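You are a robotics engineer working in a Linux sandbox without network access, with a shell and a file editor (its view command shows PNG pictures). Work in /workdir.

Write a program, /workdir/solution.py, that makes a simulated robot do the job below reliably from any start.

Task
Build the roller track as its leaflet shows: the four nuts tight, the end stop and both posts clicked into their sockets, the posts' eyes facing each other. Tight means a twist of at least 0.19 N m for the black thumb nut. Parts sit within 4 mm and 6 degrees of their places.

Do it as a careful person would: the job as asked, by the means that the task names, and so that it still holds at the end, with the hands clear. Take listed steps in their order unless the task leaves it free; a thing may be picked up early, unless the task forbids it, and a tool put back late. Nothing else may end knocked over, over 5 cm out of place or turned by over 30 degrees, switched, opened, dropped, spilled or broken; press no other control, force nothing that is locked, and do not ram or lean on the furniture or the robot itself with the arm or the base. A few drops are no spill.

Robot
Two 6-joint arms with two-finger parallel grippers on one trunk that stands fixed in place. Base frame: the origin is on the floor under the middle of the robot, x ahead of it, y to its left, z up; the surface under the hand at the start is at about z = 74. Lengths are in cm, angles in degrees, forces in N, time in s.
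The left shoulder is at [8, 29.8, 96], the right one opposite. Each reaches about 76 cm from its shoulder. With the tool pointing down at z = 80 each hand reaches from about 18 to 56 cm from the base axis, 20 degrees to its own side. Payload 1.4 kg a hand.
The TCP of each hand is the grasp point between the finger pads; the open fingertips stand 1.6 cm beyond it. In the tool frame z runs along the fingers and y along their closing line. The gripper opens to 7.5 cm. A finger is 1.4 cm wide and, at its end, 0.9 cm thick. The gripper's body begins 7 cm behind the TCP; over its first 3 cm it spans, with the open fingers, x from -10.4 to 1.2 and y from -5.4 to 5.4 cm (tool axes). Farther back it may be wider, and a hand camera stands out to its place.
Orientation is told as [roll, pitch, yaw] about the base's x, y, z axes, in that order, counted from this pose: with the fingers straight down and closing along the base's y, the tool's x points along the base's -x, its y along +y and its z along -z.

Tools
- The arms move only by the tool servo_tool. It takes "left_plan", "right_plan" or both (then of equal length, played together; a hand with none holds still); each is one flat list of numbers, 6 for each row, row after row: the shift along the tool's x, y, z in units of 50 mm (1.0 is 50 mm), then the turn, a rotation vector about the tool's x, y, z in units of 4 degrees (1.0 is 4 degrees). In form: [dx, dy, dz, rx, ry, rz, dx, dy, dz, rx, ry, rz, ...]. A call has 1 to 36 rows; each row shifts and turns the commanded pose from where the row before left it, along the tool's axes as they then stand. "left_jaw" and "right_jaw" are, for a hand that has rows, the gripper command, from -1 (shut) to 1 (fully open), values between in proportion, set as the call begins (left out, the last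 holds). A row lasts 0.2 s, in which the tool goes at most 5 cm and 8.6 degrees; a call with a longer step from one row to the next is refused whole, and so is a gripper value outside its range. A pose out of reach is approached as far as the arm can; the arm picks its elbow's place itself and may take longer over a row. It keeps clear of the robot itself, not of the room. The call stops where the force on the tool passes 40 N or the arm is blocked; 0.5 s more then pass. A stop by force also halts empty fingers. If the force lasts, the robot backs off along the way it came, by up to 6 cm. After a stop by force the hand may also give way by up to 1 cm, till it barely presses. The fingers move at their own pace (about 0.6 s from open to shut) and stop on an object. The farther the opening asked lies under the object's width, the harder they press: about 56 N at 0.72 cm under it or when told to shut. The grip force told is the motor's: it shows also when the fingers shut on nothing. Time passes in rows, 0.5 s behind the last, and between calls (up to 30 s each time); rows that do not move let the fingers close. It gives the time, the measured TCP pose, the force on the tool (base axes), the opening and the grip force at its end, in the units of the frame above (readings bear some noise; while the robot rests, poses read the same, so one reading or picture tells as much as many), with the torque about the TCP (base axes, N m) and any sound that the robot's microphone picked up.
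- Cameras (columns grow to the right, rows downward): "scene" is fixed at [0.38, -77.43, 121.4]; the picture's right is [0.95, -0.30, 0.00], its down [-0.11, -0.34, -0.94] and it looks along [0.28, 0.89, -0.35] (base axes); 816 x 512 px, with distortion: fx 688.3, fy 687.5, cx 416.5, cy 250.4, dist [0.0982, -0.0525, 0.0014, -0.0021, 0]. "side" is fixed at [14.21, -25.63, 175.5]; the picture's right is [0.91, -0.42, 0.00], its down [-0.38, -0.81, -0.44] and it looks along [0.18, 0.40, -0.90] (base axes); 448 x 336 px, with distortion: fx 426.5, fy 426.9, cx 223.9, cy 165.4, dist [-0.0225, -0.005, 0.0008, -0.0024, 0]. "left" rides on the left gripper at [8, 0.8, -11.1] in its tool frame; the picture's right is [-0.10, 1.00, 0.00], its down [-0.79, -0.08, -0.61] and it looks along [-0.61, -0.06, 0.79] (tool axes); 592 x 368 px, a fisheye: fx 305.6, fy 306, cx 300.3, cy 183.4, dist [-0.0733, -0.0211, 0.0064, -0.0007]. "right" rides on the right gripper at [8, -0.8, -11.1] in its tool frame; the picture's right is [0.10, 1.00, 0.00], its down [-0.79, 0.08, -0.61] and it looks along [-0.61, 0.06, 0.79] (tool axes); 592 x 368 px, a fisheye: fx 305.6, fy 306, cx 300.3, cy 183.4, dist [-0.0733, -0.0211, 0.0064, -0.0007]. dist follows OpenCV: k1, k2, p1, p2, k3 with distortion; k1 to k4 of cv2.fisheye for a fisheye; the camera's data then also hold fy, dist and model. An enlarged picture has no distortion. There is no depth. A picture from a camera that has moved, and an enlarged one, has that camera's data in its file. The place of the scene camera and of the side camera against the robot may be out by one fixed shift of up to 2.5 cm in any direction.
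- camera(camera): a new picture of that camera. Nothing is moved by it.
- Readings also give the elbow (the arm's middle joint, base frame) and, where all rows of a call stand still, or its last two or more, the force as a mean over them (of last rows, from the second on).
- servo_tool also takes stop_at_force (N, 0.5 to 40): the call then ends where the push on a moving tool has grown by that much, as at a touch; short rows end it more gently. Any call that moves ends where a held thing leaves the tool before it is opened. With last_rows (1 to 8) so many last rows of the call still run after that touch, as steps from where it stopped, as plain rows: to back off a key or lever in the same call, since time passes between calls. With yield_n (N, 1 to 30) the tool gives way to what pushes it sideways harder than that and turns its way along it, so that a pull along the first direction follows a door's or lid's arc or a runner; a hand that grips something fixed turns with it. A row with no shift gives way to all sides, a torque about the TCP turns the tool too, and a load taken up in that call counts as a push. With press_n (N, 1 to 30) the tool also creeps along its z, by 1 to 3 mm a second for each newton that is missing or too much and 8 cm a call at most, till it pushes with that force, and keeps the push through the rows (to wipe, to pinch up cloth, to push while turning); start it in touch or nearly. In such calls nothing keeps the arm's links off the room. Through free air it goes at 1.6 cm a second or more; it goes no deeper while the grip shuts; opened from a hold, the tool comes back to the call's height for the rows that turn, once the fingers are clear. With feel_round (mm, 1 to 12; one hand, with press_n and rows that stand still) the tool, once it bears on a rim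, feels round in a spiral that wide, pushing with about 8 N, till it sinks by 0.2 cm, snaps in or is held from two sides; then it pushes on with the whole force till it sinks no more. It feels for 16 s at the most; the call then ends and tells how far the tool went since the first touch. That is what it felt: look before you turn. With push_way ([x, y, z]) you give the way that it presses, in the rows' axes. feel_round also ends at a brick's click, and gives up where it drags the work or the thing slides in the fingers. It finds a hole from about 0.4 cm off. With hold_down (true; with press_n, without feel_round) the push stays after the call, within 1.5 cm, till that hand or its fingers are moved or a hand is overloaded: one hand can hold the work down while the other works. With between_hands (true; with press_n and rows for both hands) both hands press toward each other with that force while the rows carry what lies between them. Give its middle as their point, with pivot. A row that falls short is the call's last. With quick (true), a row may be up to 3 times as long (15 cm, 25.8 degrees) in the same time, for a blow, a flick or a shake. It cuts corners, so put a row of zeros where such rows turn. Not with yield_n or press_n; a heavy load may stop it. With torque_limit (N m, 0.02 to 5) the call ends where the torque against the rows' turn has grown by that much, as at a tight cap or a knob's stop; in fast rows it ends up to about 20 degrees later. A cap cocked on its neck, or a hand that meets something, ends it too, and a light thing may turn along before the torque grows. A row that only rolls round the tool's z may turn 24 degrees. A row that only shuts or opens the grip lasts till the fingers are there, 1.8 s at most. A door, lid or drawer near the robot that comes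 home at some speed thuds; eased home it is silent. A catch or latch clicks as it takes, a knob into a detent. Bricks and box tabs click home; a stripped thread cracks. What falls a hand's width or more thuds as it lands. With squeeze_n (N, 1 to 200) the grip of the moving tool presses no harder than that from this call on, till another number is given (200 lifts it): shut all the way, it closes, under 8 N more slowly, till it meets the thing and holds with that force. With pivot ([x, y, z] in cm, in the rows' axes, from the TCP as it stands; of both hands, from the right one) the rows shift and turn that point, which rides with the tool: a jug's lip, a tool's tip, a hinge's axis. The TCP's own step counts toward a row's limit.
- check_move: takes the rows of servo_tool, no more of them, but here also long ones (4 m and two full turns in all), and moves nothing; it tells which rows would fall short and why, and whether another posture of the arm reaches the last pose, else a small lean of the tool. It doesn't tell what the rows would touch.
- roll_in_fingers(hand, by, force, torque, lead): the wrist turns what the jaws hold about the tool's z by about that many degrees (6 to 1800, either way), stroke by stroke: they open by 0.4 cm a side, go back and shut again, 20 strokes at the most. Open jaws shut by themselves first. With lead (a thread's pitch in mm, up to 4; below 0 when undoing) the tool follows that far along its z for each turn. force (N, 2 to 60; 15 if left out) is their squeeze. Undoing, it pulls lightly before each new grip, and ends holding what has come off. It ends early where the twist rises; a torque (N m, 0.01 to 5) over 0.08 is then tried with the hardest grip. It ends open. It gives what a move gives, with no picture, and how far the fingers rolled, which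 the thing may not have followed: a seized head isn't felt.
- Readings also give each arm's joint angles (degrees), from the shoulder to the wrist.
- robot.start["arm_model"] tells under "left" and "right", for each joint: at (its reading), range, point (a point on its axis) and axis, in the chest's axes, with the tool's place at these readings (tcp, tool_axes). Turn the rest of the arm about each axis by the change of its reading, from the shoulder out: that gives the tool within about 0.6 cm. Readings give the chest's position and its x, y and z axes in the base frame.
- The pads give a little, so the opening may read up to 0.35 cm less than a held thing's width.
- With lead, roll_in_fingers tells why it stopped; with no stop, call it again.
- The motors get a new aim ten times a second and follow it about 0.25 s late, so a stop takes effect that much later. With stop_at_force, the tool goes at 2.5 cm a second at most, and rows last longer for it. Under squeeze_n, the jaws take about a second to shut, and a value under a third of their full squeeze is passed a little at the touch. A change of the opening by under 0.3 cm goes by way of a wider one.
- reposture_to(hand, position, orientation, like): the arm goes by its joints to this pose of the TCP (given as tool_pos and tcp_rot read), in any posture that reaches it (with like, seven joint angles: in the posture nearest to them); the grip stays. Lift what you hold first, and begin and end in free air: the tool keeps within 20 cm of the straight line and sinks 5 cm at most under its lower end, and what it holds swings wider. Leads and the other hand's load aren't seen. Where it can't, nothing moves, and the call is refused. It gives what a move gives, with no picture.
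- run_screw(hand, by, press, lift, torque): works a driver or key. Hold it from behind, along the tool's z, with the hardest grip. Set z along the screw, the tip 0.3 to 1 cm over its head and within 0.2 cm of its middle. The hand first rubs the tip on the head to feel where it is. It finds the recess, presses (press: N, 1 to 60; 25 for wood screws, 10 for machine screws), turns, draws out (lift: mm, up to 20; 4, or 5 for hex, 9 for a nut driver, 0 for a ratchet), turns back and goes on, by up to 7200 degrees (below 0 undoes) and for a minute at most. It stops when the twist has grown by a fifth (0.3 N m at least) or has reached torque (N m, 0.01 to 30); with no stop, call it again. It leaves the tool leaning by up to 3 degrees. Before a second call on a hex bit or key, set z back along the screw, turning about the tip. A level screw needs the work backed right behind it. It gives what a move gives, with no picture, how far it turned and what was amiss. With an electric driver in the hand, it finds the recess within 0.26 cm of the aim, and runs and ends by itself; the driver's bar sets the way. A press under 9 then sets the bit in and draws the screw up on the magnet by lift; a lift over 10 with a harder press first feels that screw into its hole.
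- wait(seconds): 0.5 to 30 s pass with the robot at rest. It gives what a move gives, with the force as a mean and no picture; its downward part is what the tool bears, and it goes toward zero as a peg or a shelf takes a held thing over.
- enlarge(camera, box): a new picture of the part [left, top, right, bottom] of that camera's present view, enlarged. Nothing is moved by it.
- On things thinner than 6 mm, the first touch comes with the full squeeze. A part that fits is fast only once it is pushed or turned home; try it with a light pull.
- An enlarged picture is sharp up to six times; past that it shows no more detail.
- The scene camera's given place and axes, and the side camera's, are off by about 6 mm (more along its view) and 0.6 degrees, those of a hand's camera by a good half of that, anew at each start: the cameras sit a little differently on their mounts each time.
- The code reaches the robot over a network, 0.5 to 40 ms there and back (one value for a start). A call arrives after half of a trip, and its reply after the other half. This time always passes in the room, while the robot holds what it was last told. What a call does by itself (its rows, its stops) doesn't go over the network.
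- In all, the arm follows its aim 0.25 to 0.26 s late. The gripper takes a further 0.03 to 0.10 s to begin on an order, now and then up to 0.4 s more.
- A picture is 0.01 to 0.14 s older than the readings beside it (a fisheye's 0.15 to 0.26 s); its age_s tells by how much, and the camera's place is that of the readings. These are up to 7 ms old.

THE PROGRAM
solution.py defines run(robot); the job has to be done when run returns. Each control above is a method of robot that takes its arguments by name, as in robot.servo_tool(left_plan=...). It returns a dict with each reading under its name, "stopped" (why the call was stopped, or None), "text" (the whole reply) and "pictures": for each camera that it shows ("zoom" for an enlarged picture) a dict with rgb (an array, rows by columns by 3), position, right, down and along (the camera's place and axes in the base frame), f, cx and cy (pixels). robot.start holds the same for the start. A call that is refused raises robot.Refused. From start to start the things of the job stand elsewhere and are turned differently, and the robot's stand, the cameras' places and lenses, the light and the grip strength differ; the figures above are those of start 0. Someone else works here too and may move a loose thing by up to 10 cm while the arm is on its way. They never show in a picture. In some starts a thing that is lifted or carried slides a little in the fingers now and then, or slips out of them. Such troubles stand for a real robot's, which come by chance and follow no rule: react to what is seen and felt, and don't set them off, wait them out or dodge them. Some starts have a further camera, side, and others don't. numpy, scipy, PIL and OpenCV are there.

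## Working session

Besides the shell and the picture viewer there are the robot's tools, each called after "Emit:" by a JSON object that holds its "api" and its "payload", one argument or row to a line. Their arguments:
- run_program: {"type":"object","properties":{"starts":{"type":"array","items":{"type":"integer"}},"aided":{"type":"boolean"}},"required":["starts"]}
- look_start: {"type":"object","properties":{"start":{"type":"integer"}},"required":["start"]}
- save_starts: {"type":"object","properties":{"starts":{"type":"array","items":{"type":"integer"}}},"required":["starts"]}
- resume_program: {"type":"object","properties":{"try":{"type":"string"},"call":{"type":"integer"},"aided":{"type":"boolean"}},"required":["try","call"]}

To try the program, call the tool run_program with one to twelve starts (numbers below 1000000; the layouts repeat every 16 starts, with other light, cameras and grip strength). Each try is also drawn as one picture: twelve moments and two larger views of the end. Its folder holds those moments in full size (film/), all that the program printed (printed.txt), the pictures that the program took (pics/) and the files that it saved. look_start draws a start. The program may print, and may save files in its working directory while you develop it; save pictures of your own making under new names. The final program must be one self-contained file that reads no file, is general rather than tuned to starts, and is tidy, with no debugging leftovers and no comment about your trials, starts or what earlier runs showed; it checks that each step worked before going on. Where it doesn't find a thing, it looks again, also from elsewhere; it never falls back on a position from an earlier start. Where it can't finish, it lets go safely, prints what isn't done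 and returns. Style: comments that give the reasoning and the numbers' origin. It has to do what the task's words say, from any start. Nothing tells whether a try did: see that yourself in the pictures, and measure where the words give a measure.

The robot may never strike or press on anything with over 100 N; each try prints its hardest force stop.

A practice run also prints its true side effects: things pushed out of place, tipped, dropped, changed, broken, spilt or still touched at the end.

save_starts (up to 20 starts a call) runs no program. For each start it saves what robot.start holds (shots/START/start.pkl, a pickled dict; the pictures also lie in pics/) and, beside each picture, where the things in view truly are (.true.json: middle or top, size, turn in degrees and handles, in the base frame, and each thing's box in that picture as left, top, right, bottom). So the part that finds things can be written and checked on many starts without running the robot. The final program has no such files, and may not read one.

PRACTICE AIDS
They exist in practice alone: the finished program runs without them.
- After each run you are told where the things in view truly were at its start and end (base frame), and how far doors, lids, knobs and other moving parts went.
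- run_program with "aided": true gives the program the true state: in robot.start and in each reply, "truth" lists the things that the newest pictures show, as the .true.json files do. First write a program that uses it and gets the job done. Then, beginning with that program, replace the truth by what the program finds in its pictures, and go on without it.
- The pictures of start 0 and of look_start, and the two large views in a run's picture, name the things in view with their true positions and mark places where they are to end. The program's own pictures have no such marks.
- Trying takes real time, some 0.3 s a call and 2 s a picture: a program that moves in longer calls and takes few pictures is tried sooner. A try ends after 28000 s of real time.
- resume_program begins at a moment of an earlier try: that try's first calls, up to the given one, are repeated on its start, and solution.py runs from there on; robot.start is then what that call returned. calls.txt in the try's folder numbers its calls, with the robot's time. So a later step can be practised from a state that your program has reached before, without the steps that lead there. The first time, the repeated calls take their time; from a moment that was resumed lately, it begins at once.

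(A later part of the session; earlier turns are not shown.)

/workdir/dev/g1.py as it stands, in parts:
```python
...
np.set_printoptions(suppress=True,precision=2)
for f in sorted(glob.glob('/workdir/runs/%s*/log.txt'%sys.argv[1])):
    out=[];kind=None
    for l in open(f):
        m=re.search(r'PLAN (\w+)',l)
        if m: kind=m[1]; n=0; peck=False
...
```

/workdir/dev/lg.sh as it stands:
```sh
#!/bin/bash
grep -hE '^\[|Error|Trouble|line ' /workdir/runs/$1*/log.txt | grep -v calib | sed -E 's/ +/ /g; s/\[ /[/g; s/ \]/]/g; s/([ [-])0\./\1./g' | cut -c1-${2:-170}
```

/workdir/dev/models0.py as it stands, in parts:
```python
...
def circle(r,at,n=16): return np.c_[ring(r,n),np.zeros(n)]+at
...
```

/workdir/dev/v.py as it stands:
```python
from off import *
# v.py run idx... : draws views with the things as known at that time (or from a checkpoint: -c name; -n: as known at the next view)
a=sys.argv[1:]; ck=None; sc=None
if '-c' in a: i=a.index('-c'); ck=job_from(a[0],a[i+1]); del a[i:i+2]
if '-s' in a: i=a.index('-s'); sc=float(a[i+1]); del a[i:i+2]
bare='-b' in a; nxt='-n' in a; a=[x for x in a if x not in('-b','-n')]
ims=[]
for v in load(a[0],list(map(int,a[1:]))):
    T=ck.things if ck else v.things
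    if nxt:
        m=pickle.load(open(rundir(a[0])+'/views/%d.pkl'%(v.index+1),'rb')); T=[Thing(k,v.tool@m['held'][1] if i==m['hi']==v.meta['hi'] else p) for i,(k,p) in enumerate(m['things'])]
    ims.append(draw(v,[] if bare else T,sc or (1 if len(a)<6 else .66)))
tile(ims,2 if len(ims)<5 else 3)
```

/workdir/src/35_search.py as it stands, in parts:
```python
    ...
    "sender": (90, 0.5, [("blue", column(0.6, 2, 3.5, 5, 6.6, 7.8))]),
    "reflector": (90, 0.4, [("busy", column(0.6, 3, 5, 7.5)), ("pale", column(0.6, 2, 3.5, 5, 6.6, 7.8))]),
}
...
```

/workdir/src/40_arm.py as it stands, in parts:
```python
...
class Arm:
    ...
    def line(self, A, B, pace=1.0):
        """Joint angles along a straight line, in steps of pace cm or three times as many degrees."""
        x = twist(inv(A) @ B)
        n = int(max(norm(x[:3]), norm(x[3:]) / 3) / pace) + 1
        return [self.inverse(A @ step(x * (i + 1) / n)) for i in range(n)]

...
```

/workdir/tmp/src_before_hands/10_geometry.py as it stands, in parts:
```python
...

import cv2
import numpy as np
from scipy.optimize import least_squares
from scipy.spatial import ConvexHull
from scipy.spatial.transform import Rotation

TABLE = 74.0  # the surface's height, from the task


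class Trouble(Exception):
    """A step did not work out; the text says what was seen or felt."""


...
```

```bash
cd /workdir; for s in 32 34; do echo == $s; dev/lg.sh 021_start$s 150 | grep -E -B9 'EXP' | grep -E 'twist|EXP|turn' | awk '{printf "%s %s %s %s %s| ", $3,$4,$5,$8,$9} END{print ""}' | cut -c1-1500; done; echo; dev/lg.sh 021_start32 190 | grep -E ' turn ' | head -16; cat runs/021_start32/printed.txt | tail -20 | cut -c1-300
```

```text
== 32
turn 8 -.04 .01 1.78]| turn 9 -.02 .01 1.79]| turn 10 -.03 -.05 1.77]| turn 11 -.02 -.05 1.74]| twist -2.74 -.67 .26] | twist -5.47 -3.23 .3] | twist -8.21 -6.07 .29] | twist -10.89 -8.84 .3] | twist -13.57 -11.49 .36] | EXP -16.30 -14.00 .38] | EXP -19.04 -16.23 .42] | EXP -21.78 -19.09 .42] | EXP -24.51 -21.22 .48] | EXP -27.25 -23.81 .47] | EXP -29.99 -26.34 .51] | EXP -32.72 -28.51 .56] | EXP -35.46 -31.51 .56] | EXP -38.20 -34.03 .58] | EXP -40.93 -36.74 .53] | EXP -43.67 -39.83 .48] | EXP -46.41 -42.93 .44] | EXP -49.14 -47.78 -.01] | EXP -51.88 -50.10 .07] | EXP -54.62 -52.39 .09] | EXP -57.35 -54.93 .16] | EXP -60.09 -57.01 .26] | EXP -62.83 -59.28 .29] | EXP -65.56 -61.28 .38] | EXP -68.30 -64.06 .38] | EXP -71.04 -66.32 .43] | 
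== 34
twist -21.95 -20.14 .13] | twist -24.63 -23.25 .11] | twist -27.26 -25.78 .07] | twist -29.90 -28.90 .02] | twist -32.53 -32.02 .] | twist -35.12 -34.30 -.02] | twist -37.70 -36.34 .18] | twist -40.29 -38.20 .28] | twist -42.83 -40.31 .33] | EXP -40.04 -40.24 -.05] | EXP -37.25 -38.24 -.22] | EXP -34.46 -35.80 -.25] | EXP -31.67 -32.86 -.21] | EXP -28.88 -30.05 -.2] | EXP -26.09 -26.82 -.17] | EXP -23.30 -23.76 -.12] | EXP -20.51 -20.99 -.13] | EXP -17.72 -17.84 -.13] | EXP -14.92 -15.33 -.09] | EXP -12.13 -12.38 -.11] | EXP -9.34 -9.40 -.1] | EXP -6.55 -6.62 -.07] | EXP -3.76 -3.83 -.06] | EXP -.97 -.85 -.07] | EXP 1.82 2.00 -.06] | EXP 4.61 4.79 -.06] | EXP 7.40 6.56 -.07] | EXP 6.66 6.66 -.04] | EXP 6.67 6.67 -.04] | EXP 6.80 6.80 -.06] | 

[584.3 v93] turn 0 -.05 2.39 [.07 .05 1.63] -> .05 [.15 .23 1.56] [-.1 -2.3 5.7] None 
[600.9 v93] turn 1 .00 2.40 [-.13 -.05 1.84] -> .04 [.23 .29 1.77] [-1. -2.5 4.5] None 
[617.3 v93] turn 2 -.07 2.40 [-.03 .05 1.8] -> .01 [.16 .27 1.75] [-.1 -2.3 2.2] None 
[634.0 v93] turn 3 -.01 2.38 [-.08 -.03 1.72] -> .08 [.2 .3 1.65] [.6 -2.1 6.4] None 
[650.6 v93] turn 4 .01 2.29 [-.1 -.09 1.75] -> .10 [.23 .37 1.74] [-.7 -2.4 3.] None 
[667.2 v93] turn 5 -.06 2.22 [-.13 -.04 1.71] -> .08 [.22 .29 1.67] [-.8 -3.7 3.7] None 
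[683.9 v93] turn 6 -.01 2.26 [-.18 -.03 1.85] -> .05 [.24 .36 1.76] [-.5 -2.9 4.5] None 
[700.3 v93] turn 7 -.05 2.28 [-.01 -. 1.73] -> .03 [.18 .26 1.69] [-1. -3.1 3.] None 
[716.9 v93] turn 8 -.04 2.27 [-.05 .01 1.78] -> .07 [.2 .29 1.7] [-.9 -3.6 6.6] None 
[733.7 v93] turn 9 -.02 2.29 [-.04 .01 1.79] -> .03 [.25 .33 1.78] [.7 -3.5 .2] None 
[750.3 v93] turn 10 -.03 2.27 [.01 -.05 1.77] -> .02 [.18 .26 1.73] [-.9 -3. 5.3] None 
[767.0 v93] turn 11 -.02 2.23 [-.12 -.05 1.74] -> -.30 [.23 .34 1.68] [-.4 2.3 -.7] stopped in row 25 (left hand): the torque grew by the amount asked; the commanded pose is now the measured
[802.9 v93] turn 12 .06 2.34 [-.11 -.06 1.85] -> .43 [-1.16 .24 1.71] [-.8 -9.6 2.5] None 
[868.5 v102] turn 0 -.04 2.26 [.12 .06 1.74] -> .06 [.26 .12 1.7] [-.8 -3.4 4.1] None 
[884.9 v102] turn 1 -.03 2.23 [-.01 .05 1.73] -> .02 [.52 .05 1.72] [-.6 -1.8 3.9] None 
[901.3 v102] turn 2 .00 2.27 [-.15 .07 1.72] -> .05 [.54 .06 1.67] [-.7 -1.7 3.2] None 
Trying again: the fingers shut to 0.0 cm on the nut
Trying again: the nut does not show where it was
Trying again: the stop cannot be taken as planned
Trying again: the stop does not go in
```

```bash
cd /workdir; dev/lg.sh 021_start35 170 | grep -v miss | awk '/PLAN stop/{c++} c==1' | head -75
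```

```text
[1981.8 v185] PLAN stop left 1.07 [31.39 -7.29 77.4] [. . 7.] tilt 6 0 0 
[1986.8 v186] locate stop [-.37 -.52 .42 -.75 .72 -.09] .81 294
[1988.9 v187] locate stop [-.08 .08 .08 -.06 -. -.11] .80 382
[1997.1 v187] down [.04 -.02 .09 -.06 .07 .01] [-1.1 2. .3]
[1999.0 v187] shut .86 52.80 [.04 -.02 .14 -.11 .11 .01]
[2000.6 v188] grip [.03 . -. .23 -.1 -.] .80 or [-. -. .08 .21 -.03 .03] .81 297
[2007.0 v189] locate bed [-.03 .26 -.11 .81 -.34 -.3] .59 838
[2007.0 v189] grip [.04 .02 .02 .13 -. -.06] .74 or [.05 .02 .03 .13 -.1 -.02] .76 189
[2013.6 v190] locate bed [.23 -.06 .05 .05 .32 -.11] .60 793
[2013.6 v190] grip [.02 .04 .01 .05 -.03 .04] .73 or [-.05 .03 .16 -.02 .06 .03] .75 171
[2013.6 v190] off [-.28 .1 .56 -.28 .1 .56] [.1 1.2 .3]
[2015.7 v190] off [-.12 .19 -.13 -.14 .2 -.09] [-2.4 -1. .3]
[2017.0 v190] off [.09 -.13 .06 .07 -.12 .08] [-1.5 -1. .]
[2018.4 v190] off [-.04 .07 -.06 -.06 .08 -.03] [. .8 .7]
[2021.2 v190] off [.03 .17 .16 .04 .17 .18] [1.4 -.1 -1.2]
[2022.5 v190] off [-.13 .02 .05 -.1 .01 .07] [-2.7 -.7 .2]
[2023.9 v190] off [-.04 .03 -.02 -.02 .02 .] [-2.3 -.6 .]
[2023.9 v191] locate bed [. .02 .07 .08 .05 .29] .57 832
[2023.9 v191] grip [.02 .02 .02 .03 .01 .05] .74 or [-.02 .02 .09 .01 -. .04] .76 93
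[2023.9 v191] off [-.07 -.03 -.08 -.03 -.05 -.06] [-2.3 -.6 .]
[2026.0 v191] off [-.05 . -.05 -.01 -.02 -.03] [.2 -.1 -.8]
[2027.3 v192] locate bed [-.07 -.01 -.07 -.58 .12 -.08] .60 822
[2027.3 v192] grip [. -.02 -. .06 .15 -.04] .67 or [.01 -.02 .12 . -.04 -.01] .76 82
[2027.3 v192] peck 0 0 [-.05 .11 .58 -.02 .09 .74] [-2.3 -1.4 4.8] 
[2029.6 v192] off [.03 .15 .2 .03 .15 .22] [-.3 -.9 -1.9]
[2030.9 v192] off [-.01 .02 .08 . .01 .11] [-1.4 -1.2 -.6]
[2030.9 v193] locate bed [-.03 -.07 .02 -.13 -.11 .01] .61 830
[2030.9 v193] grip [.02 .02 .02 -.05 .01 .02] .73 or [-.02 .02 .11 -.08 .03 .02] .75 90
[2030.9 v193] off [.07 .09 .02 .09 .08 .05] [-1.4 -1.2 -.6]
[2033.1 v193] off [. -.08 -.04 .04 -.1 -.01] [-1.6 -.4 -.6]
[2034.4 v193] off [-.02 -.04 -.01 .02 -.06 .03] [-.3 -.2 -.8]
[2035.7 v194] locate bed [.01 .02 -.05 -.16 .16 -.03] .61 827
[2035.7 v194] grip [.04 . .02 -.02 .02 -.03] .72 or [-. -. .11 -.05 .06 -.03] .75 80
[2035.7 v194] peck 0 0 [-.09 .16 .57 -.06 .15 .7] [-.6 -.8 8.2] 
[2038.0 v194] off [.04 -.1 .13 .03 -.1 .13] [1.9 1.5 -1.3]
[2039.4 v194] off [.02 -.05 . .02 -.04 .01] [-1.8 -.4 .]
[2039.4 v195] locate bed [.04 -.02 .07 -.11 -.1 .05] .62 825
[2039.4 v195] grip [.05 .01 .03 -.05 -.01 -.02] .72 or [.03 .01 .08 -.06 -.06 -.02] .75 81
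[2039.4 v195] off [. -.04 -.1 -. -.03 -.09] [-1.8 -.4 .]
[2041.5 v196] locate bed [.02 .03 -.08 .09 -.05 .01] .60 834
[2041.5 v196] grip [.03 -.01 .02 -.03 -.01 -.04] .71 or [-. -.02 .11 -.07 -.02 -.05] .74 79
[2041.5 v196] peck 1 0 [.05 -.02 .5 .05 -.02 .55] [-3. -2.2 4.7] 
[2043.8 v196] off [-.07 .34 .25 -.07 .34 .23] [2.1 .5 -1.6]
[2045.2 v196] off [.04 -.03 .13 .05 -.03 .12] [-1.7 -.9 -1.2]
[2045.2 v197] locate bed [.01 -.03 .05 -.03 -.09 -.12] .62 825
[2045.2 v197] grip [.02 .03 .02 -.04 .01 .05] .74 or [-.01 .03 .09 -.07 .02 .05] .76 97
[2045.2 v197] off [.08 .02 .07 .08 .01 .06] [-1.7 -.9 -1.2]
[2047.3 v197] off [-.06 -.01 -. -.04 -.02 -.] [-2.3 -.3 -.5]
[2048.7 v198] locate bed [-.03 -.06 -.05 -.06 .17 .09] .61 827
[2048.7 v198] grip [.02 .01 .02 -.02 -.02 -.02] .72 or [-.03 . .12 -.06 -.08 -.03] .75 78
[2048.7 v198] peck -1 0 [-.01 .02 .5 .01 .01 .57] [-4. -1.7 8.6] 
[2050.9 v198] off [-.13 -.12 .1 -.11 -.13 .12] [1.4 1.6 -1.3]
[2052.2 v198] off [. -.11 .04 .01 -.11 .06] [-.7 . .7]
[2053.6 v198] off [-.01 -.08 -.02 -.01 -.08 -.01] [-.2 -.8 .2]
[2054.9 v198] off [-.09 .19 -.11 -.1 .19 -.08] [2.3 .6 -.8]
[2056.2 v199] locate bed [-.01 .04 .08 -.03 -.05 -.01] .63 833
[2056.2 v199] grip [.03 .02 .02 -.01 -.05 .01] .73 or [-.01 .01 .1 -.04 -.18 .01] .75 89
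[2056.2 v199] off [.02 .01 -.12 .02 .01 -.1] [. .3 -.6]
[2058.3 v200] locate bed [.05 -.01 -.09 .05 -.08 -.01] .60 829
[2058.3 v200] grip [. .02 .01 -.05 -.03 .04] .72 or [-.05 .01 .09 -.06 -.16 .01] .74 79
[2058.3 v200] peck 0 1 [.05 .02 .49 .04 .02 .56] [-3.4 -1. 5.9] 
[2060.7 v200] off [.38 .02 .24 .35 .03 .24] [1.3 1. -.8]
[2062.0 v200] off [.04 -.07 .09 .06 -.08 .1] [-1.6 -.4 .1]
[2063.3 v200] off [-.03 .09 -. -.01 .08 .02] [.5 -.3 -.5]
[2064.7 v200] off [-.03 -. -.07 -.01 -.01 -.04] [-1. -.3 -.3]
[2064.7 v201] locate bed [-.05 .01 .07 -.04 -.03 -.02] .62 824
[2064.7 v201] grip [.03 -.02 .02 -.02 -.06 -.02] .74 or [.03 -.02 .06 -.03 -.25 -.02] .76 86
[2064.7 v201] off [-.01 .01 -.17 . .01 -.14] [-1. -.3 -.3]
[2066.8 v202] locate bed [-.08 -.04 -.05 -.03 .22 -.09] .60 819
[2066.8 v202] grip [.03 .02 .02 . -.06 .03] .74 or [-.02 .01 .11 -.03 -.23 .01] .76 83
[2066.8 v202] peck 0 -1 [-.03 .08 .53 -.01 .08 .64] [-2.8 -.9 6.5] 
[2069.2 v202] off [-.15 -.18 .17 -.14 -.18 .19] [1.1 1.2 -.7]
[2070.5 v202] off [-.05 -.01 .07 -.07 -. .09] [1.3 -.2 .3]
[2070.5 v203] locate bed [.09 -.02 .03 .26 -.14 .32] .57 811
[2070.5 v203] grip [.02 .02 .02 -.01 -.07 .02] .74 or [-.02 .02 .09 -.03 -.26 -.] .76 80
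```

```bash
cd /workdir; dev/lg.sh 021_start35 170 | grep -v miss | awk '/PLAN nut/{c++} c==1' | grep -v ' off ' | head -48; cd dev; python3 v.py 021_start35 87 88 90 92
```

```text
[496.1 v84] PLAN nut left 1.46 [20.21 5.59 74.7] [.41 -.15 2.05] tilt 16 0 0 
[508.5 v85] locate nut [.22 -.33 .29 -.3 -.48 .] .87 184
[511.1 v86] locate nut [-.1 -.19 . .05 .19 -.] .83 303
[516.7 v86] down [.11 .04 -.13 -.34 .49 -.] [.3 -2. 14.]
[518.6 v86] shut 2.21 52.50 [.21 .16 -.12 -.48 .72 -.13]
[520.1 v87] grip [-.06 . .01 .08 .04 .03] .77 or [-.22 -. .21 .1 .86 .05] .86 280
[526.0 v88] locate bed [.12 .04 -.17 .61 -1.23 -.04] .74 940
[526.0 v88] grip [-.09 -.11 -.06 .05 -.1 .03] .66 or [-.27 -.13 .13 .1 .59 .02] .83 126
[529.2 v89] locate bed [.16 -.03 .05 -.11 -.01 .24] .75 873
[529.2 v89] grip [. -.11 . .08 .01 .03] .81 or [-.02 -.11 .03 .08 .18 .03] .82 117
[535.0 v90] locate bed [-.08 .09 -.21 .19 -.13 -.38] .75 853
[535.0 v90] grip [.01 -.12 .01 .09 .03 .03] .82 or [-. -.12 .04 .08 .17 .03] .82 116
[535.0 v90] peck 0 0 [.01 -.1 1.08 -.05 -.07 1.04] [.2 2. 12.6] 
[538.3 v91] locate bed [.06 -.03 .22 -.15 .05 .25] .75 858
[538.3 v91] grip [.01 -.08 .01 .07 .02 .02] .82 or [-. -.08 .02 .07 .19 .03] .82 119
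[541.6 v92] locate bed [.01 .05 -.12 .15 -.01 -.09] .75 863
[541.6 v92] grip [-. -.11 -. .08 -. .03] .81 or [-.01 -.11 -.01 .08 .25 .03] .81 114
[541.6 v92] peck 0 0 [.02 -.15 1.05 . -.14 1.04] [-.1 .9 7.5] 
[545.2 v93] locate bed [-.01 -.11 .09 -.17 .03 .1] .75 844
[545.2 v93] grip [-.01 -.13 -. .09 -. .03] .82 or [-.01 -.13 -. .09 .22 .03] .82 118
[547.3 v94] locate bed [-.02 .07 -.14 .08 .1 .01] .75 833
[547.3 v94] grip [-. -.11 . .08 -. .03] .83 or [-.02 -.11 .02 .08 -.06 .03] .83 114
[547.3 v94] peck 1 0 [-.32 .05 1.03 -.29 .04 1.09] [-.6 2.8 13.1] 
[552.0 v95] locate bed [.05 -.04 .11 -. -.06 .12] .76 895
[552.0 v95] grip [.03 -.12 .02 .1 .04 .03] .83 or [.03 -.12 .01 .1 .2 .04] .83 117
[554.0 v96] locate bed [-.21 .25 -.43 .34 -.01 -.37] .74 920
[554.0 v96] grip [.01 -.13 .01 .09 .01 .03] .81 or [.01 -.13 . .09 .04 .03] .81 114
[554.0 v96] peck -1 0 [.29 -.1 1.03 .23 -.07 1.02] [-.3 -.8 -.6] 
[561.4 v97] locate bed [.09 -.14 .41 -.05 . .11] .74 947
[561.4 v97] grip [.03 -.12 .02 .07 .08 .02] .78 or [-. -.12 .02 .09 1.64 .04] .81 116
[565.9 v98] locate bed [.02 -.06 -.12 -.12 -. -.15] .75 851
[565.9 v98] grip [-.01 -.13 . .08 .03 .03] .80 or [-.06 -.13 .02 .09 1.33 .03] .82 114
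[565.9 v98] peck 0 1 [-.06 .23 1.03 -.07 .23 1.05] [-.5 3.2 13.6] 
[569.5 v99] locate bed [.04 -.03 .16 -.19 .04 .23] .75 866
[569.5 v99] grip [. -.11 .01 .07 .05 .02] .77 or [-.06 -.12 .05 .09 1.59 .04] .81 119
[571.5 v100] locate bed [.01 .01 -.12 .01 .03 -.06] .75 851
[571.5 v100] grip [.01 -.12 .02 .07 .05 .02] .76 or [-.04 -.12 .05 .08 1.42 .03] .79 115
[571.5 v100] peck 0 -1 [-.07 -.18 1.05 -.05 -.19 1.08] [.4 3.6 11.7] 
[576.4 v101] locate bed [.03 -.06 .15 -.05 .02 .16] .75 816
[576.4 v101] grip [-. -.13 .01 .07 .04 .02] .79 or [-.05 -.13 .03 .08 1.43 .03] .81 119
[578.4 v102] locate bed [-.05 .02 -.12 .09 -.04 -.24] .75 799
[578.4 v102] grip [-. -.13 . .08 .04 .03] .77 or [-.05 -.13 .03 .08 1.33 .03] .80 117
[578.4 v102] peck 2 0 [-.43 -.05 1.08 -.43 -.05 1.08] [-1.1 1.5 8.3] 
[585.9 v103] locate bed [.09 -.03 .1 -.14 .02 .26] .76 929
[585.9 v103] grip [-. -.12 .01 .08 .05 .02] .79 or [-.06 -.12 .03 .09 1.85 .03] .83 117
[593.2 v104] locate bed [-.06 .03 -.13 .08 -.03 -.12] .76 936
[593.2 v104] grip [. -.15 .01 .09 .05 .03] .78 or [-.04 -.15 .02 .11 1.69 .04] .82 115
[593.2 v104] peck -2 0 [.5 . 1.03 .44 .02 1.07] [-2.5 2.8 11.1] 
```

View /workdir/tmp/m.png

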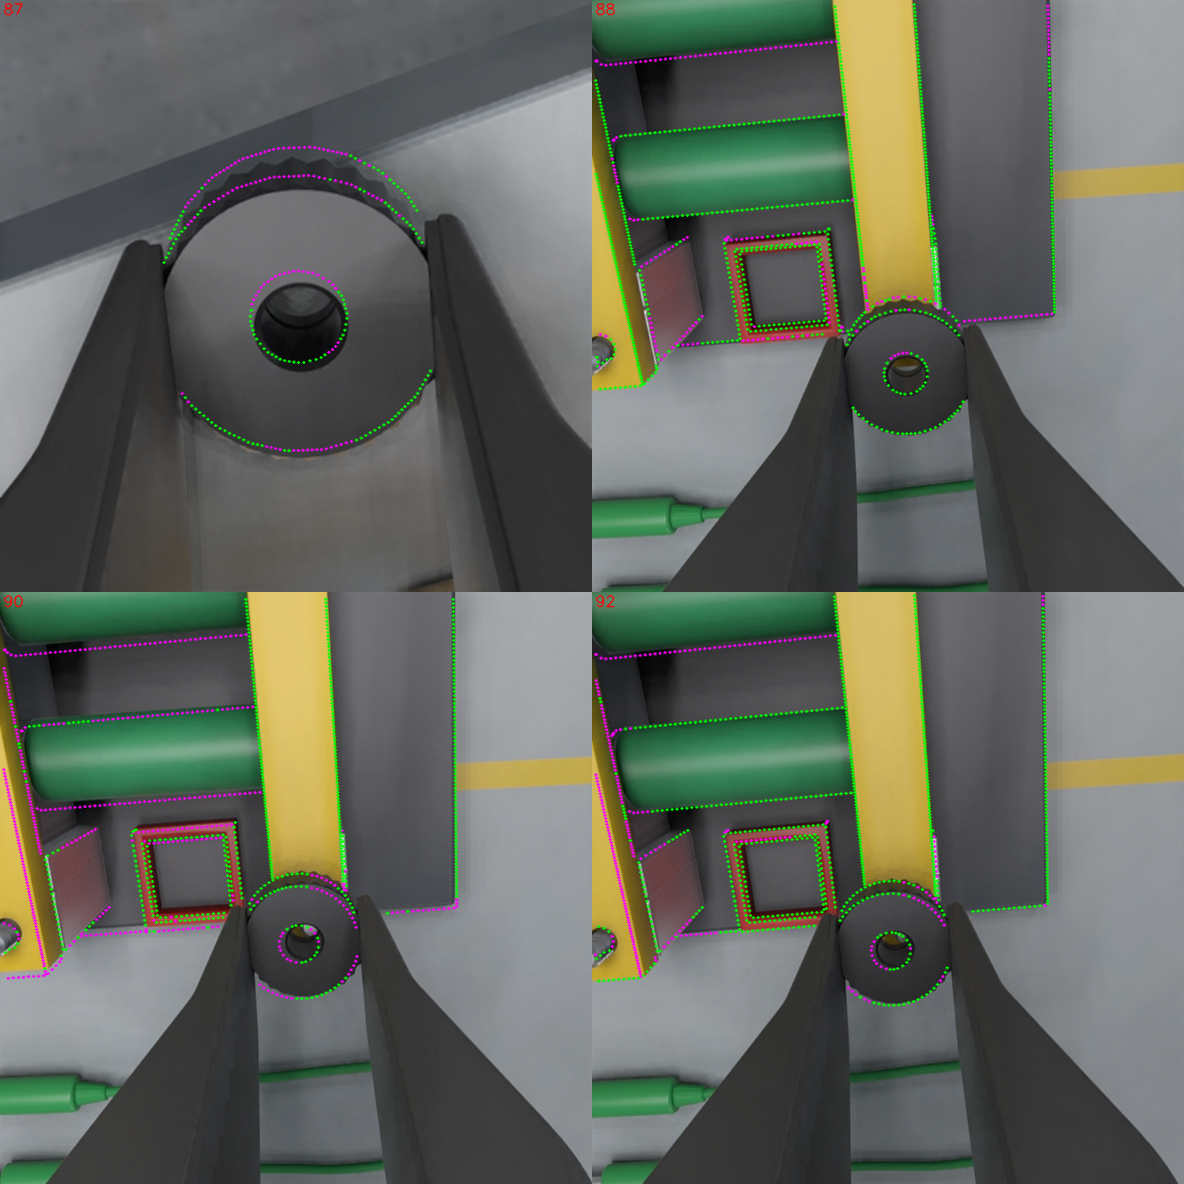

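```bash
cd /workdir; grep -l feel_round dev/*.py runs/*/solution.py | head -20; grep -l feel_round runs/*/calls.txt | head; grep -h feel_round runs/*/calls.txt | cut -c1-400 | head -12; ls runs | tr '\n' ' '
```

```text
002_start8 003_start8 004_start8 005_start8 006_start0 006_start1 006_start7 006_start9 007_start0 007_start7 007_start9 008_start0 009_start16 009_start17 009_start18 009_start19 009_start20 009_start21 009_start22 009_start25 009_start26 009_start27 009_start29 009_start30 010_start16 010_start27 011_start16 011_start27 012_start27 013_start16 014_start16 015_start16 016_start17 016_start18 016_start19 016_start20 017_start16 018_start17 018_start18 018_start20 019_start16 019_start17 019_start18 019_start19 019_start20 020_start20 021_start32 021_start33 021_start34 021_start35 021_start36 021_start37 021_start38 021_start39 021_start40 021_start41 021_start42 021_start43 
```

```bash
cd /workdir; cat > dev/g2.py <<'E'
import re,sys,glob,numpy as np
rows={}
for f in sorted(glob.glob('/workdir/runs/%s*/log.txt'%sys.argv[1])):
    kind=None
    for l in open(f):
        m=re.search(r'PLAN (\w+)',l)
        if m: kind=m.group(1)
        m=re.search(r'v(\d+)\] peck (\S+) (\S+) \[(.*?)\] \[(.*?)\]',l)
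        if m:
            x=np.array(m.group(4).split(),float); F=np.array(m.group(5).split(),float)
            rows.setdefault(kind,[]).append((f.split('start')[1][:2],int(m.group(1)),int(m.group(2)),int(m.group(3)),*x,F[2]))
import matplotlib; matplotlib.use('Agg'); import matplotlib.pyplot as plt
fig,ax=plt.subplots(2,3,figsize=(13,8.5)); E=dict(plate=4.6,roller=2.05,rail=2.2,nut=1.0,stop=.8,reflector=.8,sender=.8)
for a,ks in zip(ax.ravel(),(['plate'],['roller'],['rail'],['nut'],['stop'],['reflector','sender'])):
    R=np.array([r[4:] for k in ks for r in rows.get(k,[])]); z=np.maximum(R[:,2],R[:,5])-E[ks[0]]
    s=a.scatter((R[:,0]+R[:,3])/2,(R[:,1]+R[:,4])/2,c=z,vmin=-.6,vmax=.2,cmap='jet',s=12+3*R[:,6].clip(0,20)); a.set_title('%s %d'%(ks[0],len(R))); a.set_xlim(-.6,.6); a.set_ylim(-.6,.6); a.grid(); plt.colorbar(s)
plt.tight_layout(); plt.savefig('/workdir/tmp/m.png',dpi=85)
E
python3 dev/g2.py 021
```

```text
Traceback (most recent call last):
  File "/workdir/dev/g2.py", line 12, in <module>
    import matplotlib; matplotlib.use('Agg'); import matplotlib.pyplot as plt
    ^^^^^^^^^^^^^^^^^
ModuleNotFoundError: No module named 'matplotlib'
```

View /workdir/tmp/m.png

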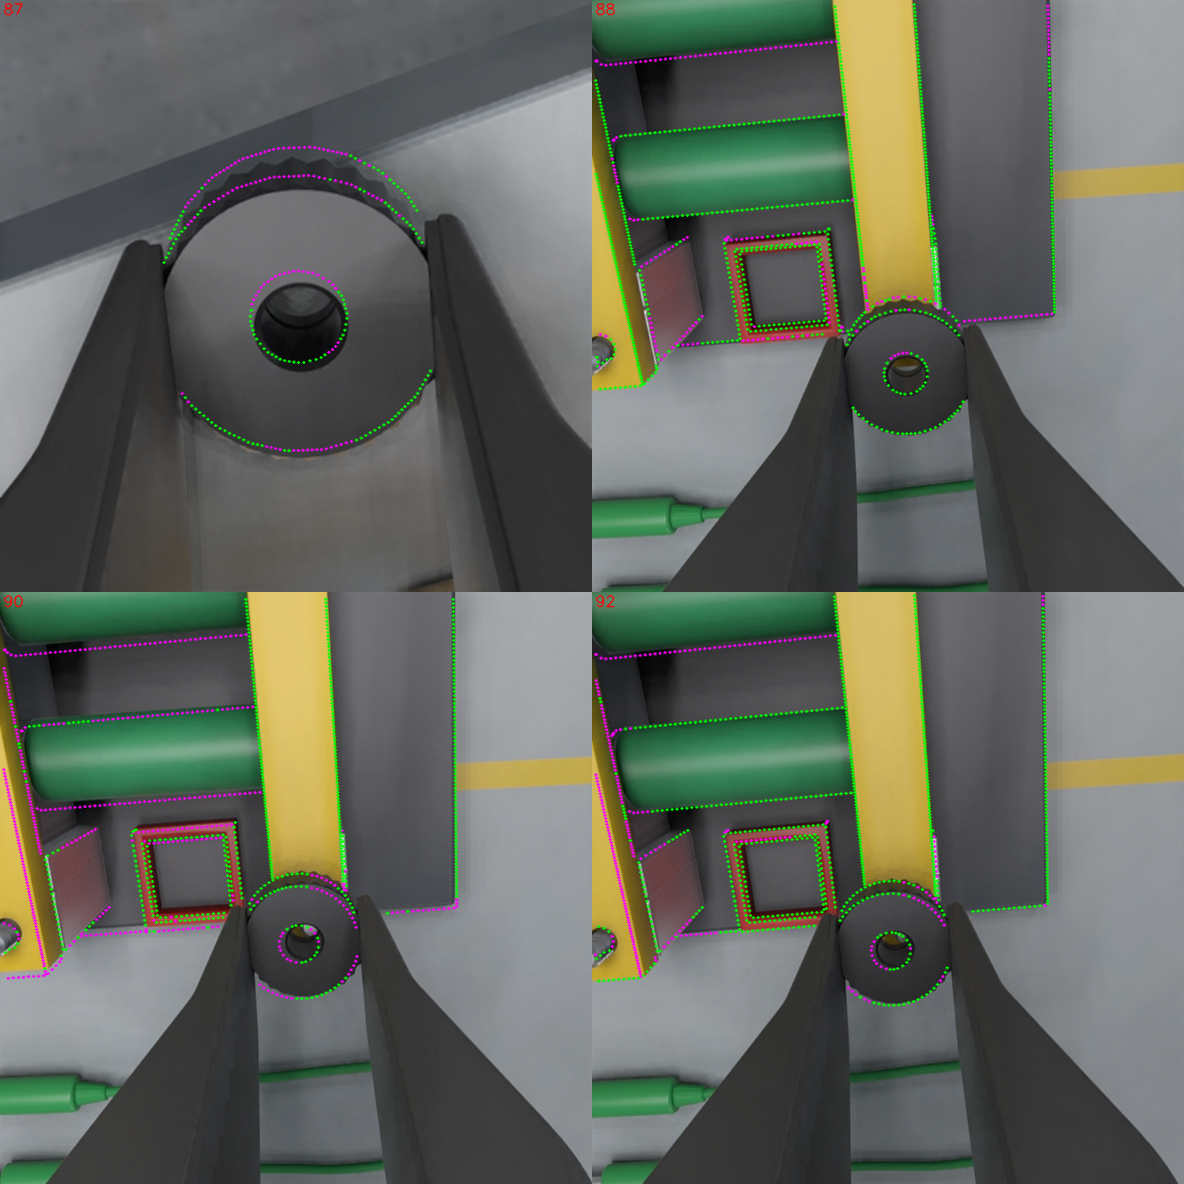

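```bash
cd /workdir; python3 - <<'E'
s=open('dev/g2.py').read()
s=s[:s.index('import matplotlib')]+'''import cv2
E=dict(plate=4.6,roller=2.05,rail=2.2,nut=1.0,stop=.8,reflector=.8,sender=.8); ims=[]
for ks in (['plate'],['roller'],['rail'],['nut'],['stop'],['reflector','sender']):
    im=np.full((360,360,3),255,np.uint8); ims.append(im)
    for g in range(0,361,30): c=(0,0,0) if g==180 else (220,220,220); cv2.line(im,(g,0),(g,360),c); cv2.line(im,(0,g),(360,g),c)
    R=np.array([r[4:] for k in ks for r in rows.get(k,[])])
    for r in R:
        z=max(r[2],r[5])-E[ks[0]]; c=(0,160,0) if z<-.3 else (0,200,255) if z<-.15 else (0,0,255)
        cv2.circle(im,(int(180+150*(r[0]+r[3])),int(180-150*(r[1]+r[4]))),3,c,-1 if r[6]>3 or z<-.3 else 1,cv2.LINE_AA)
    cv2.putText(im,'%s %d'%(ks[0],len(R)),(4,16),0,.55,(255,0,0),1,cv2.LINE_AA); cv2.rectangle(im,(0,0),(359,359),(0,0,0))
cv2.imwrite('/workdir/tmp/m.png',np.vstack([np.hstack(ims[:3]),np.hstack(ims[3:])]))
'''
open('dev/g2.py','w').write(s)
E
python3 dev/g2.py 021
```

```text
(no output)
```

View /workdir/tmp/m.png

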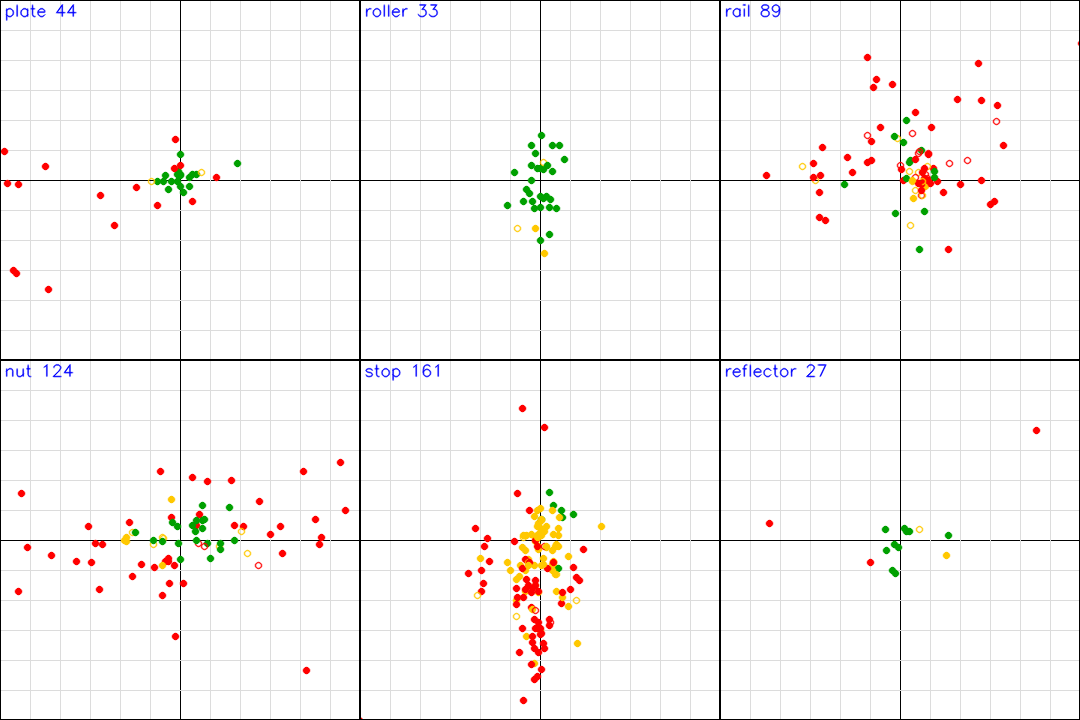

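```bash
cd /workdir; for s in 32 34 37; do echo == $s; dev/lg.sh 021_start$s 150 | awk '/PLAN/{p=($4=="stop")} p' | grep -E 'PLAN|peck|lowered|press|TROUB|shut' | head -24; done
```

```text
== 32
[1451.1 v121] PLAN stop left 2.62 [46.39 -8.13 77.42] [. . 7.] tilt 18 5 0 
[1481.1 v122] TROUBLE the stop cannot be taken as planned 
[1484.6 v122] PLAN stop left 2.99 [46.71 -8.55 78.01] [. . 7.] tilt 18 10 0 
[1500.3 v124] shut .86 56.00 [.06 -.1 -.01 -.04 -.02 -.]
[1533.2 v129] peck 0 0 [1.74 -.84 .74 1.6 -.77 .69] [-9.1 -4.8 19.4] 
[1548.1 v131] peck 0 0 [-.6 -.59 1.03 -.61 -.61 .56] [-14.8 2.8 29.5] 
[1557.6 v133] peck 1 0 [-.06 -.31 .56 -.03 -.33 .32] [-7. 1. 10.] 
[1572.5 v135] peck -1 0 [-.03 -.62 .97 -.04 -.65 .44] [-14.4 2.9 21.6] 
[1587.5 v137] peck 0 1 [-.21 .04 .68 -.22 .04 .65] [-8.2 2.2 16.7] 
[1594.6 v139] peck 0 -1 [.04 -.19 .66 .1 -.23 .41] [-8.9 3.8 11.6] 
[1604.2 v141] peck 2 0 [.04 -.16 .56 .07 -.18 .37] [-4.8 2.2 10.2] 
[1619.1 v143] peck -2 0 [.05 -.29 .7 .01 -.28 .43] [-13.1 1.8 16.4] 
[1621.4 v143] TROUBLE the stop does not go in 
[1635.6 v144] PLAN stop left .97 [44.96 13.74 77.34] [. . 7.] tilt 12 0 0 
[1647.2 v146] shut .87 55.90 [-.02 -.04 .08 .07 .16 -.03]
[1674.8 v151] peck 0 0 [.02 -.07 .58 .06 -.09 .38] [-4.8 .8 8.9] 
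[1679.3 v153] peck 0 0 [.05 -.07 .55 .04 -.07 .36] [-3.6 1. 9.3] 
[1685.0 v155] peck 1 0 [.05 -.11 .57 .05 -.12 .36] [-5.4 1.5 11.] 
[1692.1 v157] peck -1 0 [-.18 -.15 .76 -.2 -.14 .49] [-4.9 -.4 16.5] 
[1699.2 v159] peck 0 1 [.04 -.08 .54 .05 -.09 .34] [-4. .8 9.] 
[1710.2 v161] peck 0 -1 [.06 -.18 .61 .09 -.2 .34] [-5.4 2.1 6.7] 
[1721.3 v163] peck 2 0 [.03 -.08 .22 .09 -.11 .15] [.3 .1 -.5] 
[1723.5 v163] lowered [.03 -. -.19 .04 -.01 -.19] [2.5 -.9 11.2] snap
== 34
[1311.5 v143] PLAN stop left 1.30 [48. -4.46 77.43] [. . 7.] tilt 26 0 0 
[1324.8 v145] shut .85 51.80 [-.07 .1 .04 -.04 -.14 .13]
[1347.5 v150] peck 0 0 [-.01 -.18 .4 -. -.17 .62] [-1.9 1.3 11.9] 
[1351.6 v152] peck 0 0 [-.04 -.18 .42 -.06 -.16 .62] [-1.3 1.5 10.3] 
[1358.4 v154] peck 1 0 [.04 -.1 .43 .04 -.1 .61] [-1.7 .6 13.6] 
[1367.9 v156] peck -1 0 [-.06 .02 .4 -.03 .01 .6] [-4.1 1.9 11.7] 
[1379.9 v158] peck 0 1 [-.25 -.11 .49 -.23 -.11 .69] [-2.7 -.1 16.] 
[1390.5 v160] peck 0 -1 [.12 -.23 .42 .07 -.21 .64] [-3. .9 12.1] 
[1399.9 v162] peck 2 0 [-.09 -.2 .44 -.07 -.2 .59] [-1.2 .3 11.1] 
[1414.7 v164] peck -2 0 [-.03 -.15 .33 -. -.15 .63] [-6.6 .4 12.7] 
[1416.8 v164] TROUBLE the stop does not go in 
[1429.4 v165] PLAN stop left 1.07 [50.96 15.98 77.69] [. . 7.] tilt 6 0 0 
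[1438.1 v167] shut .86 52.00 [.1 . .03 .16 .26 -.1]
[1464.0 v172] peck 0 0 [-.01 .02 .38 .02 .01 .52] [-3.7 .1 7.3] 
[1468.0 v174] peck 0 0 [-.03 -.16 .49 -.05 -.14 .67] [-.8 .7 9.5] 
[1474.8 v176] peck 1 0 [-.02 -.27 .51 -.02 -.26 .68] [-2.2 1.1 8.6] 
[1481.5 v178] peck -1 0 [-.01 .02 .41 . .02 .54] [-3.7 -.7 7.] 
[1486.8 v180] peck 0 1 [-.2 -.1 .56 -.19 -.1 .76] [-.1 -.3 14.9] 
[1493.8 v182] peck 0 -1 [.08 .03 .38 .04 .05 .51] [-2.6 2. 7.6] 
[1499.1 v184] peck 2 0 [-.02 -.47 .46 -.02 -.46 .67] [-.5 1.7 10.4] 
[1513.9 v186] peck -2 0 [-.02 -.31 .39 .02 -.32 .75] [-3.9 .8 7.3] 
[1516.2 v186] TROUBLE the stop does not go in 
[1529.6 v187] PLAN stop left 1.07 [50.98 16.12 77.57] [. . 7.] tilt 6 0 0 
[1539.2 v189] shut .86 52.00 [-.12 .04 .1 -.09 .07 -.12]
== 37
[1016.0 v105] PLAN stop left .97 [47.31 15.05 77.42] [. . 7.] tilt 12 0 0 
[1030.9 v107] shut .86 53.60 [-.12 .03 -.03 -.01 .08 .17]
[1053.5 v112] peck 0 0 [-.06 .01 .45 -.05 .01 .53] [-3.5 .3 2.7] 
[1059.3 v114] peck 0 0 [.06 .1 .41 .08 .1 .49] [-3.1 1.2 3.5] 
[1061.4 v114] lowered [.02 .25 -.01 .02 .25 -.04] [1.7 -.3 6.4] 
[1062.7 v114] press [.02 .26 -.1 .01 .27 -.15] [.3 -.1 14.2] 
[1064.0 v114] press [.05 .23 -.15 .03 .24 -.2] [-1.5 1.5 16.6] 
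[1065.4 v114] press [.05 .22 -.17 .02 .23 -.21] [-5.1 1.1 21.5] 
[1066.7 v114] press [.04 .2 -.23 .01 .21 -.26] [-3.9 .4 25.] 
[1066.7 v114] TROUBLE the stop does not click 
[1079.6 v115] PLAN stop left .97 [47.11 16. 77.39] [. . 7.] tilt 12 0 0 
[1089.1 v117] shut .88 54.80 [-.03 .01 -.04 . -.08 -.06]
[1114.5 v122] peck 0 0 [-.05 -.07 .57 -.03 -.08 .67] [-2.4 -.4 5.7] 
[1125.2 v124] peck 0 0 [-.01 -. .57 -.02 . .7] [-5. .7 5.7] 
[1130.6 v126] peck 1 0 [-. -.03 .59 -.01 -.03 .65] [-1.1 1.8 5.6] 
[1137.5 v128] peck -1 0 [. .07 .54 .01 .07 .63] [-2.9 -.5 3.8] 
[1149.5 v130] peck 0 1 [-.19 -.02 .69 -.18 -.02 .82] [-2.1 .4 9.7] 
[1160.3 v132] peck 0 -1 [.12 -.18 .63 .08 -.15 .72] [-2.3 -.7 4.3] 
[1166.0 v134] peck 2 0 [-.02 -.29 .61 . -.3 .74] [-2.8 1.4 7.2] 
[1180.9 v136] peck -2 0 [.03 -.07 .54 .06 -.08 .7] [-3.2 .9 7.5] 
[1183.2 v136] TROUBLE the stop does not go in 
[1196.6 v137] PLAN stop left .97 [47.23 16. 77.37] [. . 7.] tilt 12 0 0 
[1212.8 v139] shut .87 53.80 [-.01 -.01 .04 .1 -.18 -.46]
[1230.1 v144] peck 0 0 [. -.01 .59 .03 -.03 .66] [-3.6 -.7 2.5] 
```

```bash
cd /workdir; sed -n '200,203p' runs/021_start37/calls.txt | cut -c1-600; cat dev/plot.py | head -20; cat dev/ck.sh; cat dev/e10.py; cd dev; python3 v.py 021_start37 113 114 122 124
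```

```text
200 400.5 s servo_tool
201 402.2 s servo_tool
202 403.8 s servo_tool
203 403.8 s enlarge
import numpy as np,cv2
COL=[(200,0,0),(0,140,0),(0,0,220),(180,0,180),(0,150,200),(120,120,0),(0,0,0),(128,128,128)]
def plot(series,title='',size=(300,240),dots=True):
    im=np.full((size[1],size[0],3),255,np.uint8); X=np.concatenate([np.ravel(s[0]) for s in series]); Y=np.concatenate([np.ravel(s[1]) for s in series])
    x0,x1,y0,y1=X.min(),X.max()+1e-9,Y.min(),Y.max()+1e-9
    f=lambda x,y:(int(8+(x-x0)/(x1-x0)*(size[0]-16)),int(size[1]-8-(y-y0)/(y1-y0)*(size[1]-30)))
    cv2.line(im,f(x0,0),f(x1,0),(200,200,200)); cv2.line(im,f(0,y0),f(0,y1),(200,200,200))
    for k,(x,y) in enumerate(series):
        P=[f(a,b) for a,b in zip(x,y)]; cv2.polylines(im,[np.array(P)],False,COL[k%8],1,cv2.LINE_AA)
        if dots:
            for p in P: cv2.circle(im,p,2,COL[k%8],-1)
    cv2.putText(im,f'{title} x {x0:.3g}..{x1:.3g} y {y0:.3g}..{y1:.3g}',(3,13),0,.38,(0,0,0),1,cv2.LINE_AA); cv2.rectangle(im,(0,0),(size[0]-1,size[1]-1),(0,0,0)); return im
#!/bin/bash
# ck.sh run : checkpoints with their call numbers; makes them the current ones for RESTORE
python3 - "$1" <<'P'
import sys,glob,pickle,shutil,os
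d=glob.glob('/workdir/runs/'+sys.argv[1]+'*')[0]; calls=[l.split() for l in open(d+'/calls.txt') if l[0].isdigit()]; s=d.split('start')[-1].split('_')[0]; o=[]
for f in glob.glob('/workdir/tmp/ck/%s_*.pkl'%s): os.remove(f)
for f in glob.glob(d+'/ck_*.pkl'):
    _,t,name=os.path.basename(f)[:-4].split('_'); t=float(t); shutil.copy(f,'/workdir/tmp/ck/%s_%.2f.pkl'%(s,t))
    c=[c for c in calls if abs(float(c[1])-t)<0.06]; o.append((t,name,c[-1][0] if c else '?'))
print(os.path.basename(d),' '.join('%s:%s'%x[1:] for x in sorted(o)))
P
def run(robot):
    print(robot.start.keys()); print(robot.start['text'])
    R=Rotation.from_euler('xyz',robot.start['left_tcp_rot'],degrees=True).as_matrix()@DOWN[:3,:3]; d=-R[2]
    def go(cm,**o):
        r=robot.servo_tool(left_plan=list(d*cm/5)+[0]*3+[0]*12,**o); t=[l for l in r['text'].split('\n') if not l.startswith(('right','chest','left_'))]
        print(cm,r['left_tool_pos'],r['left_ft_force'],t,[k for k in r if k not in robot.start]); return r
    for i in range(9):
        if go(0.2)['stopped']: break
    for i in range(14): go(-0.2)
```

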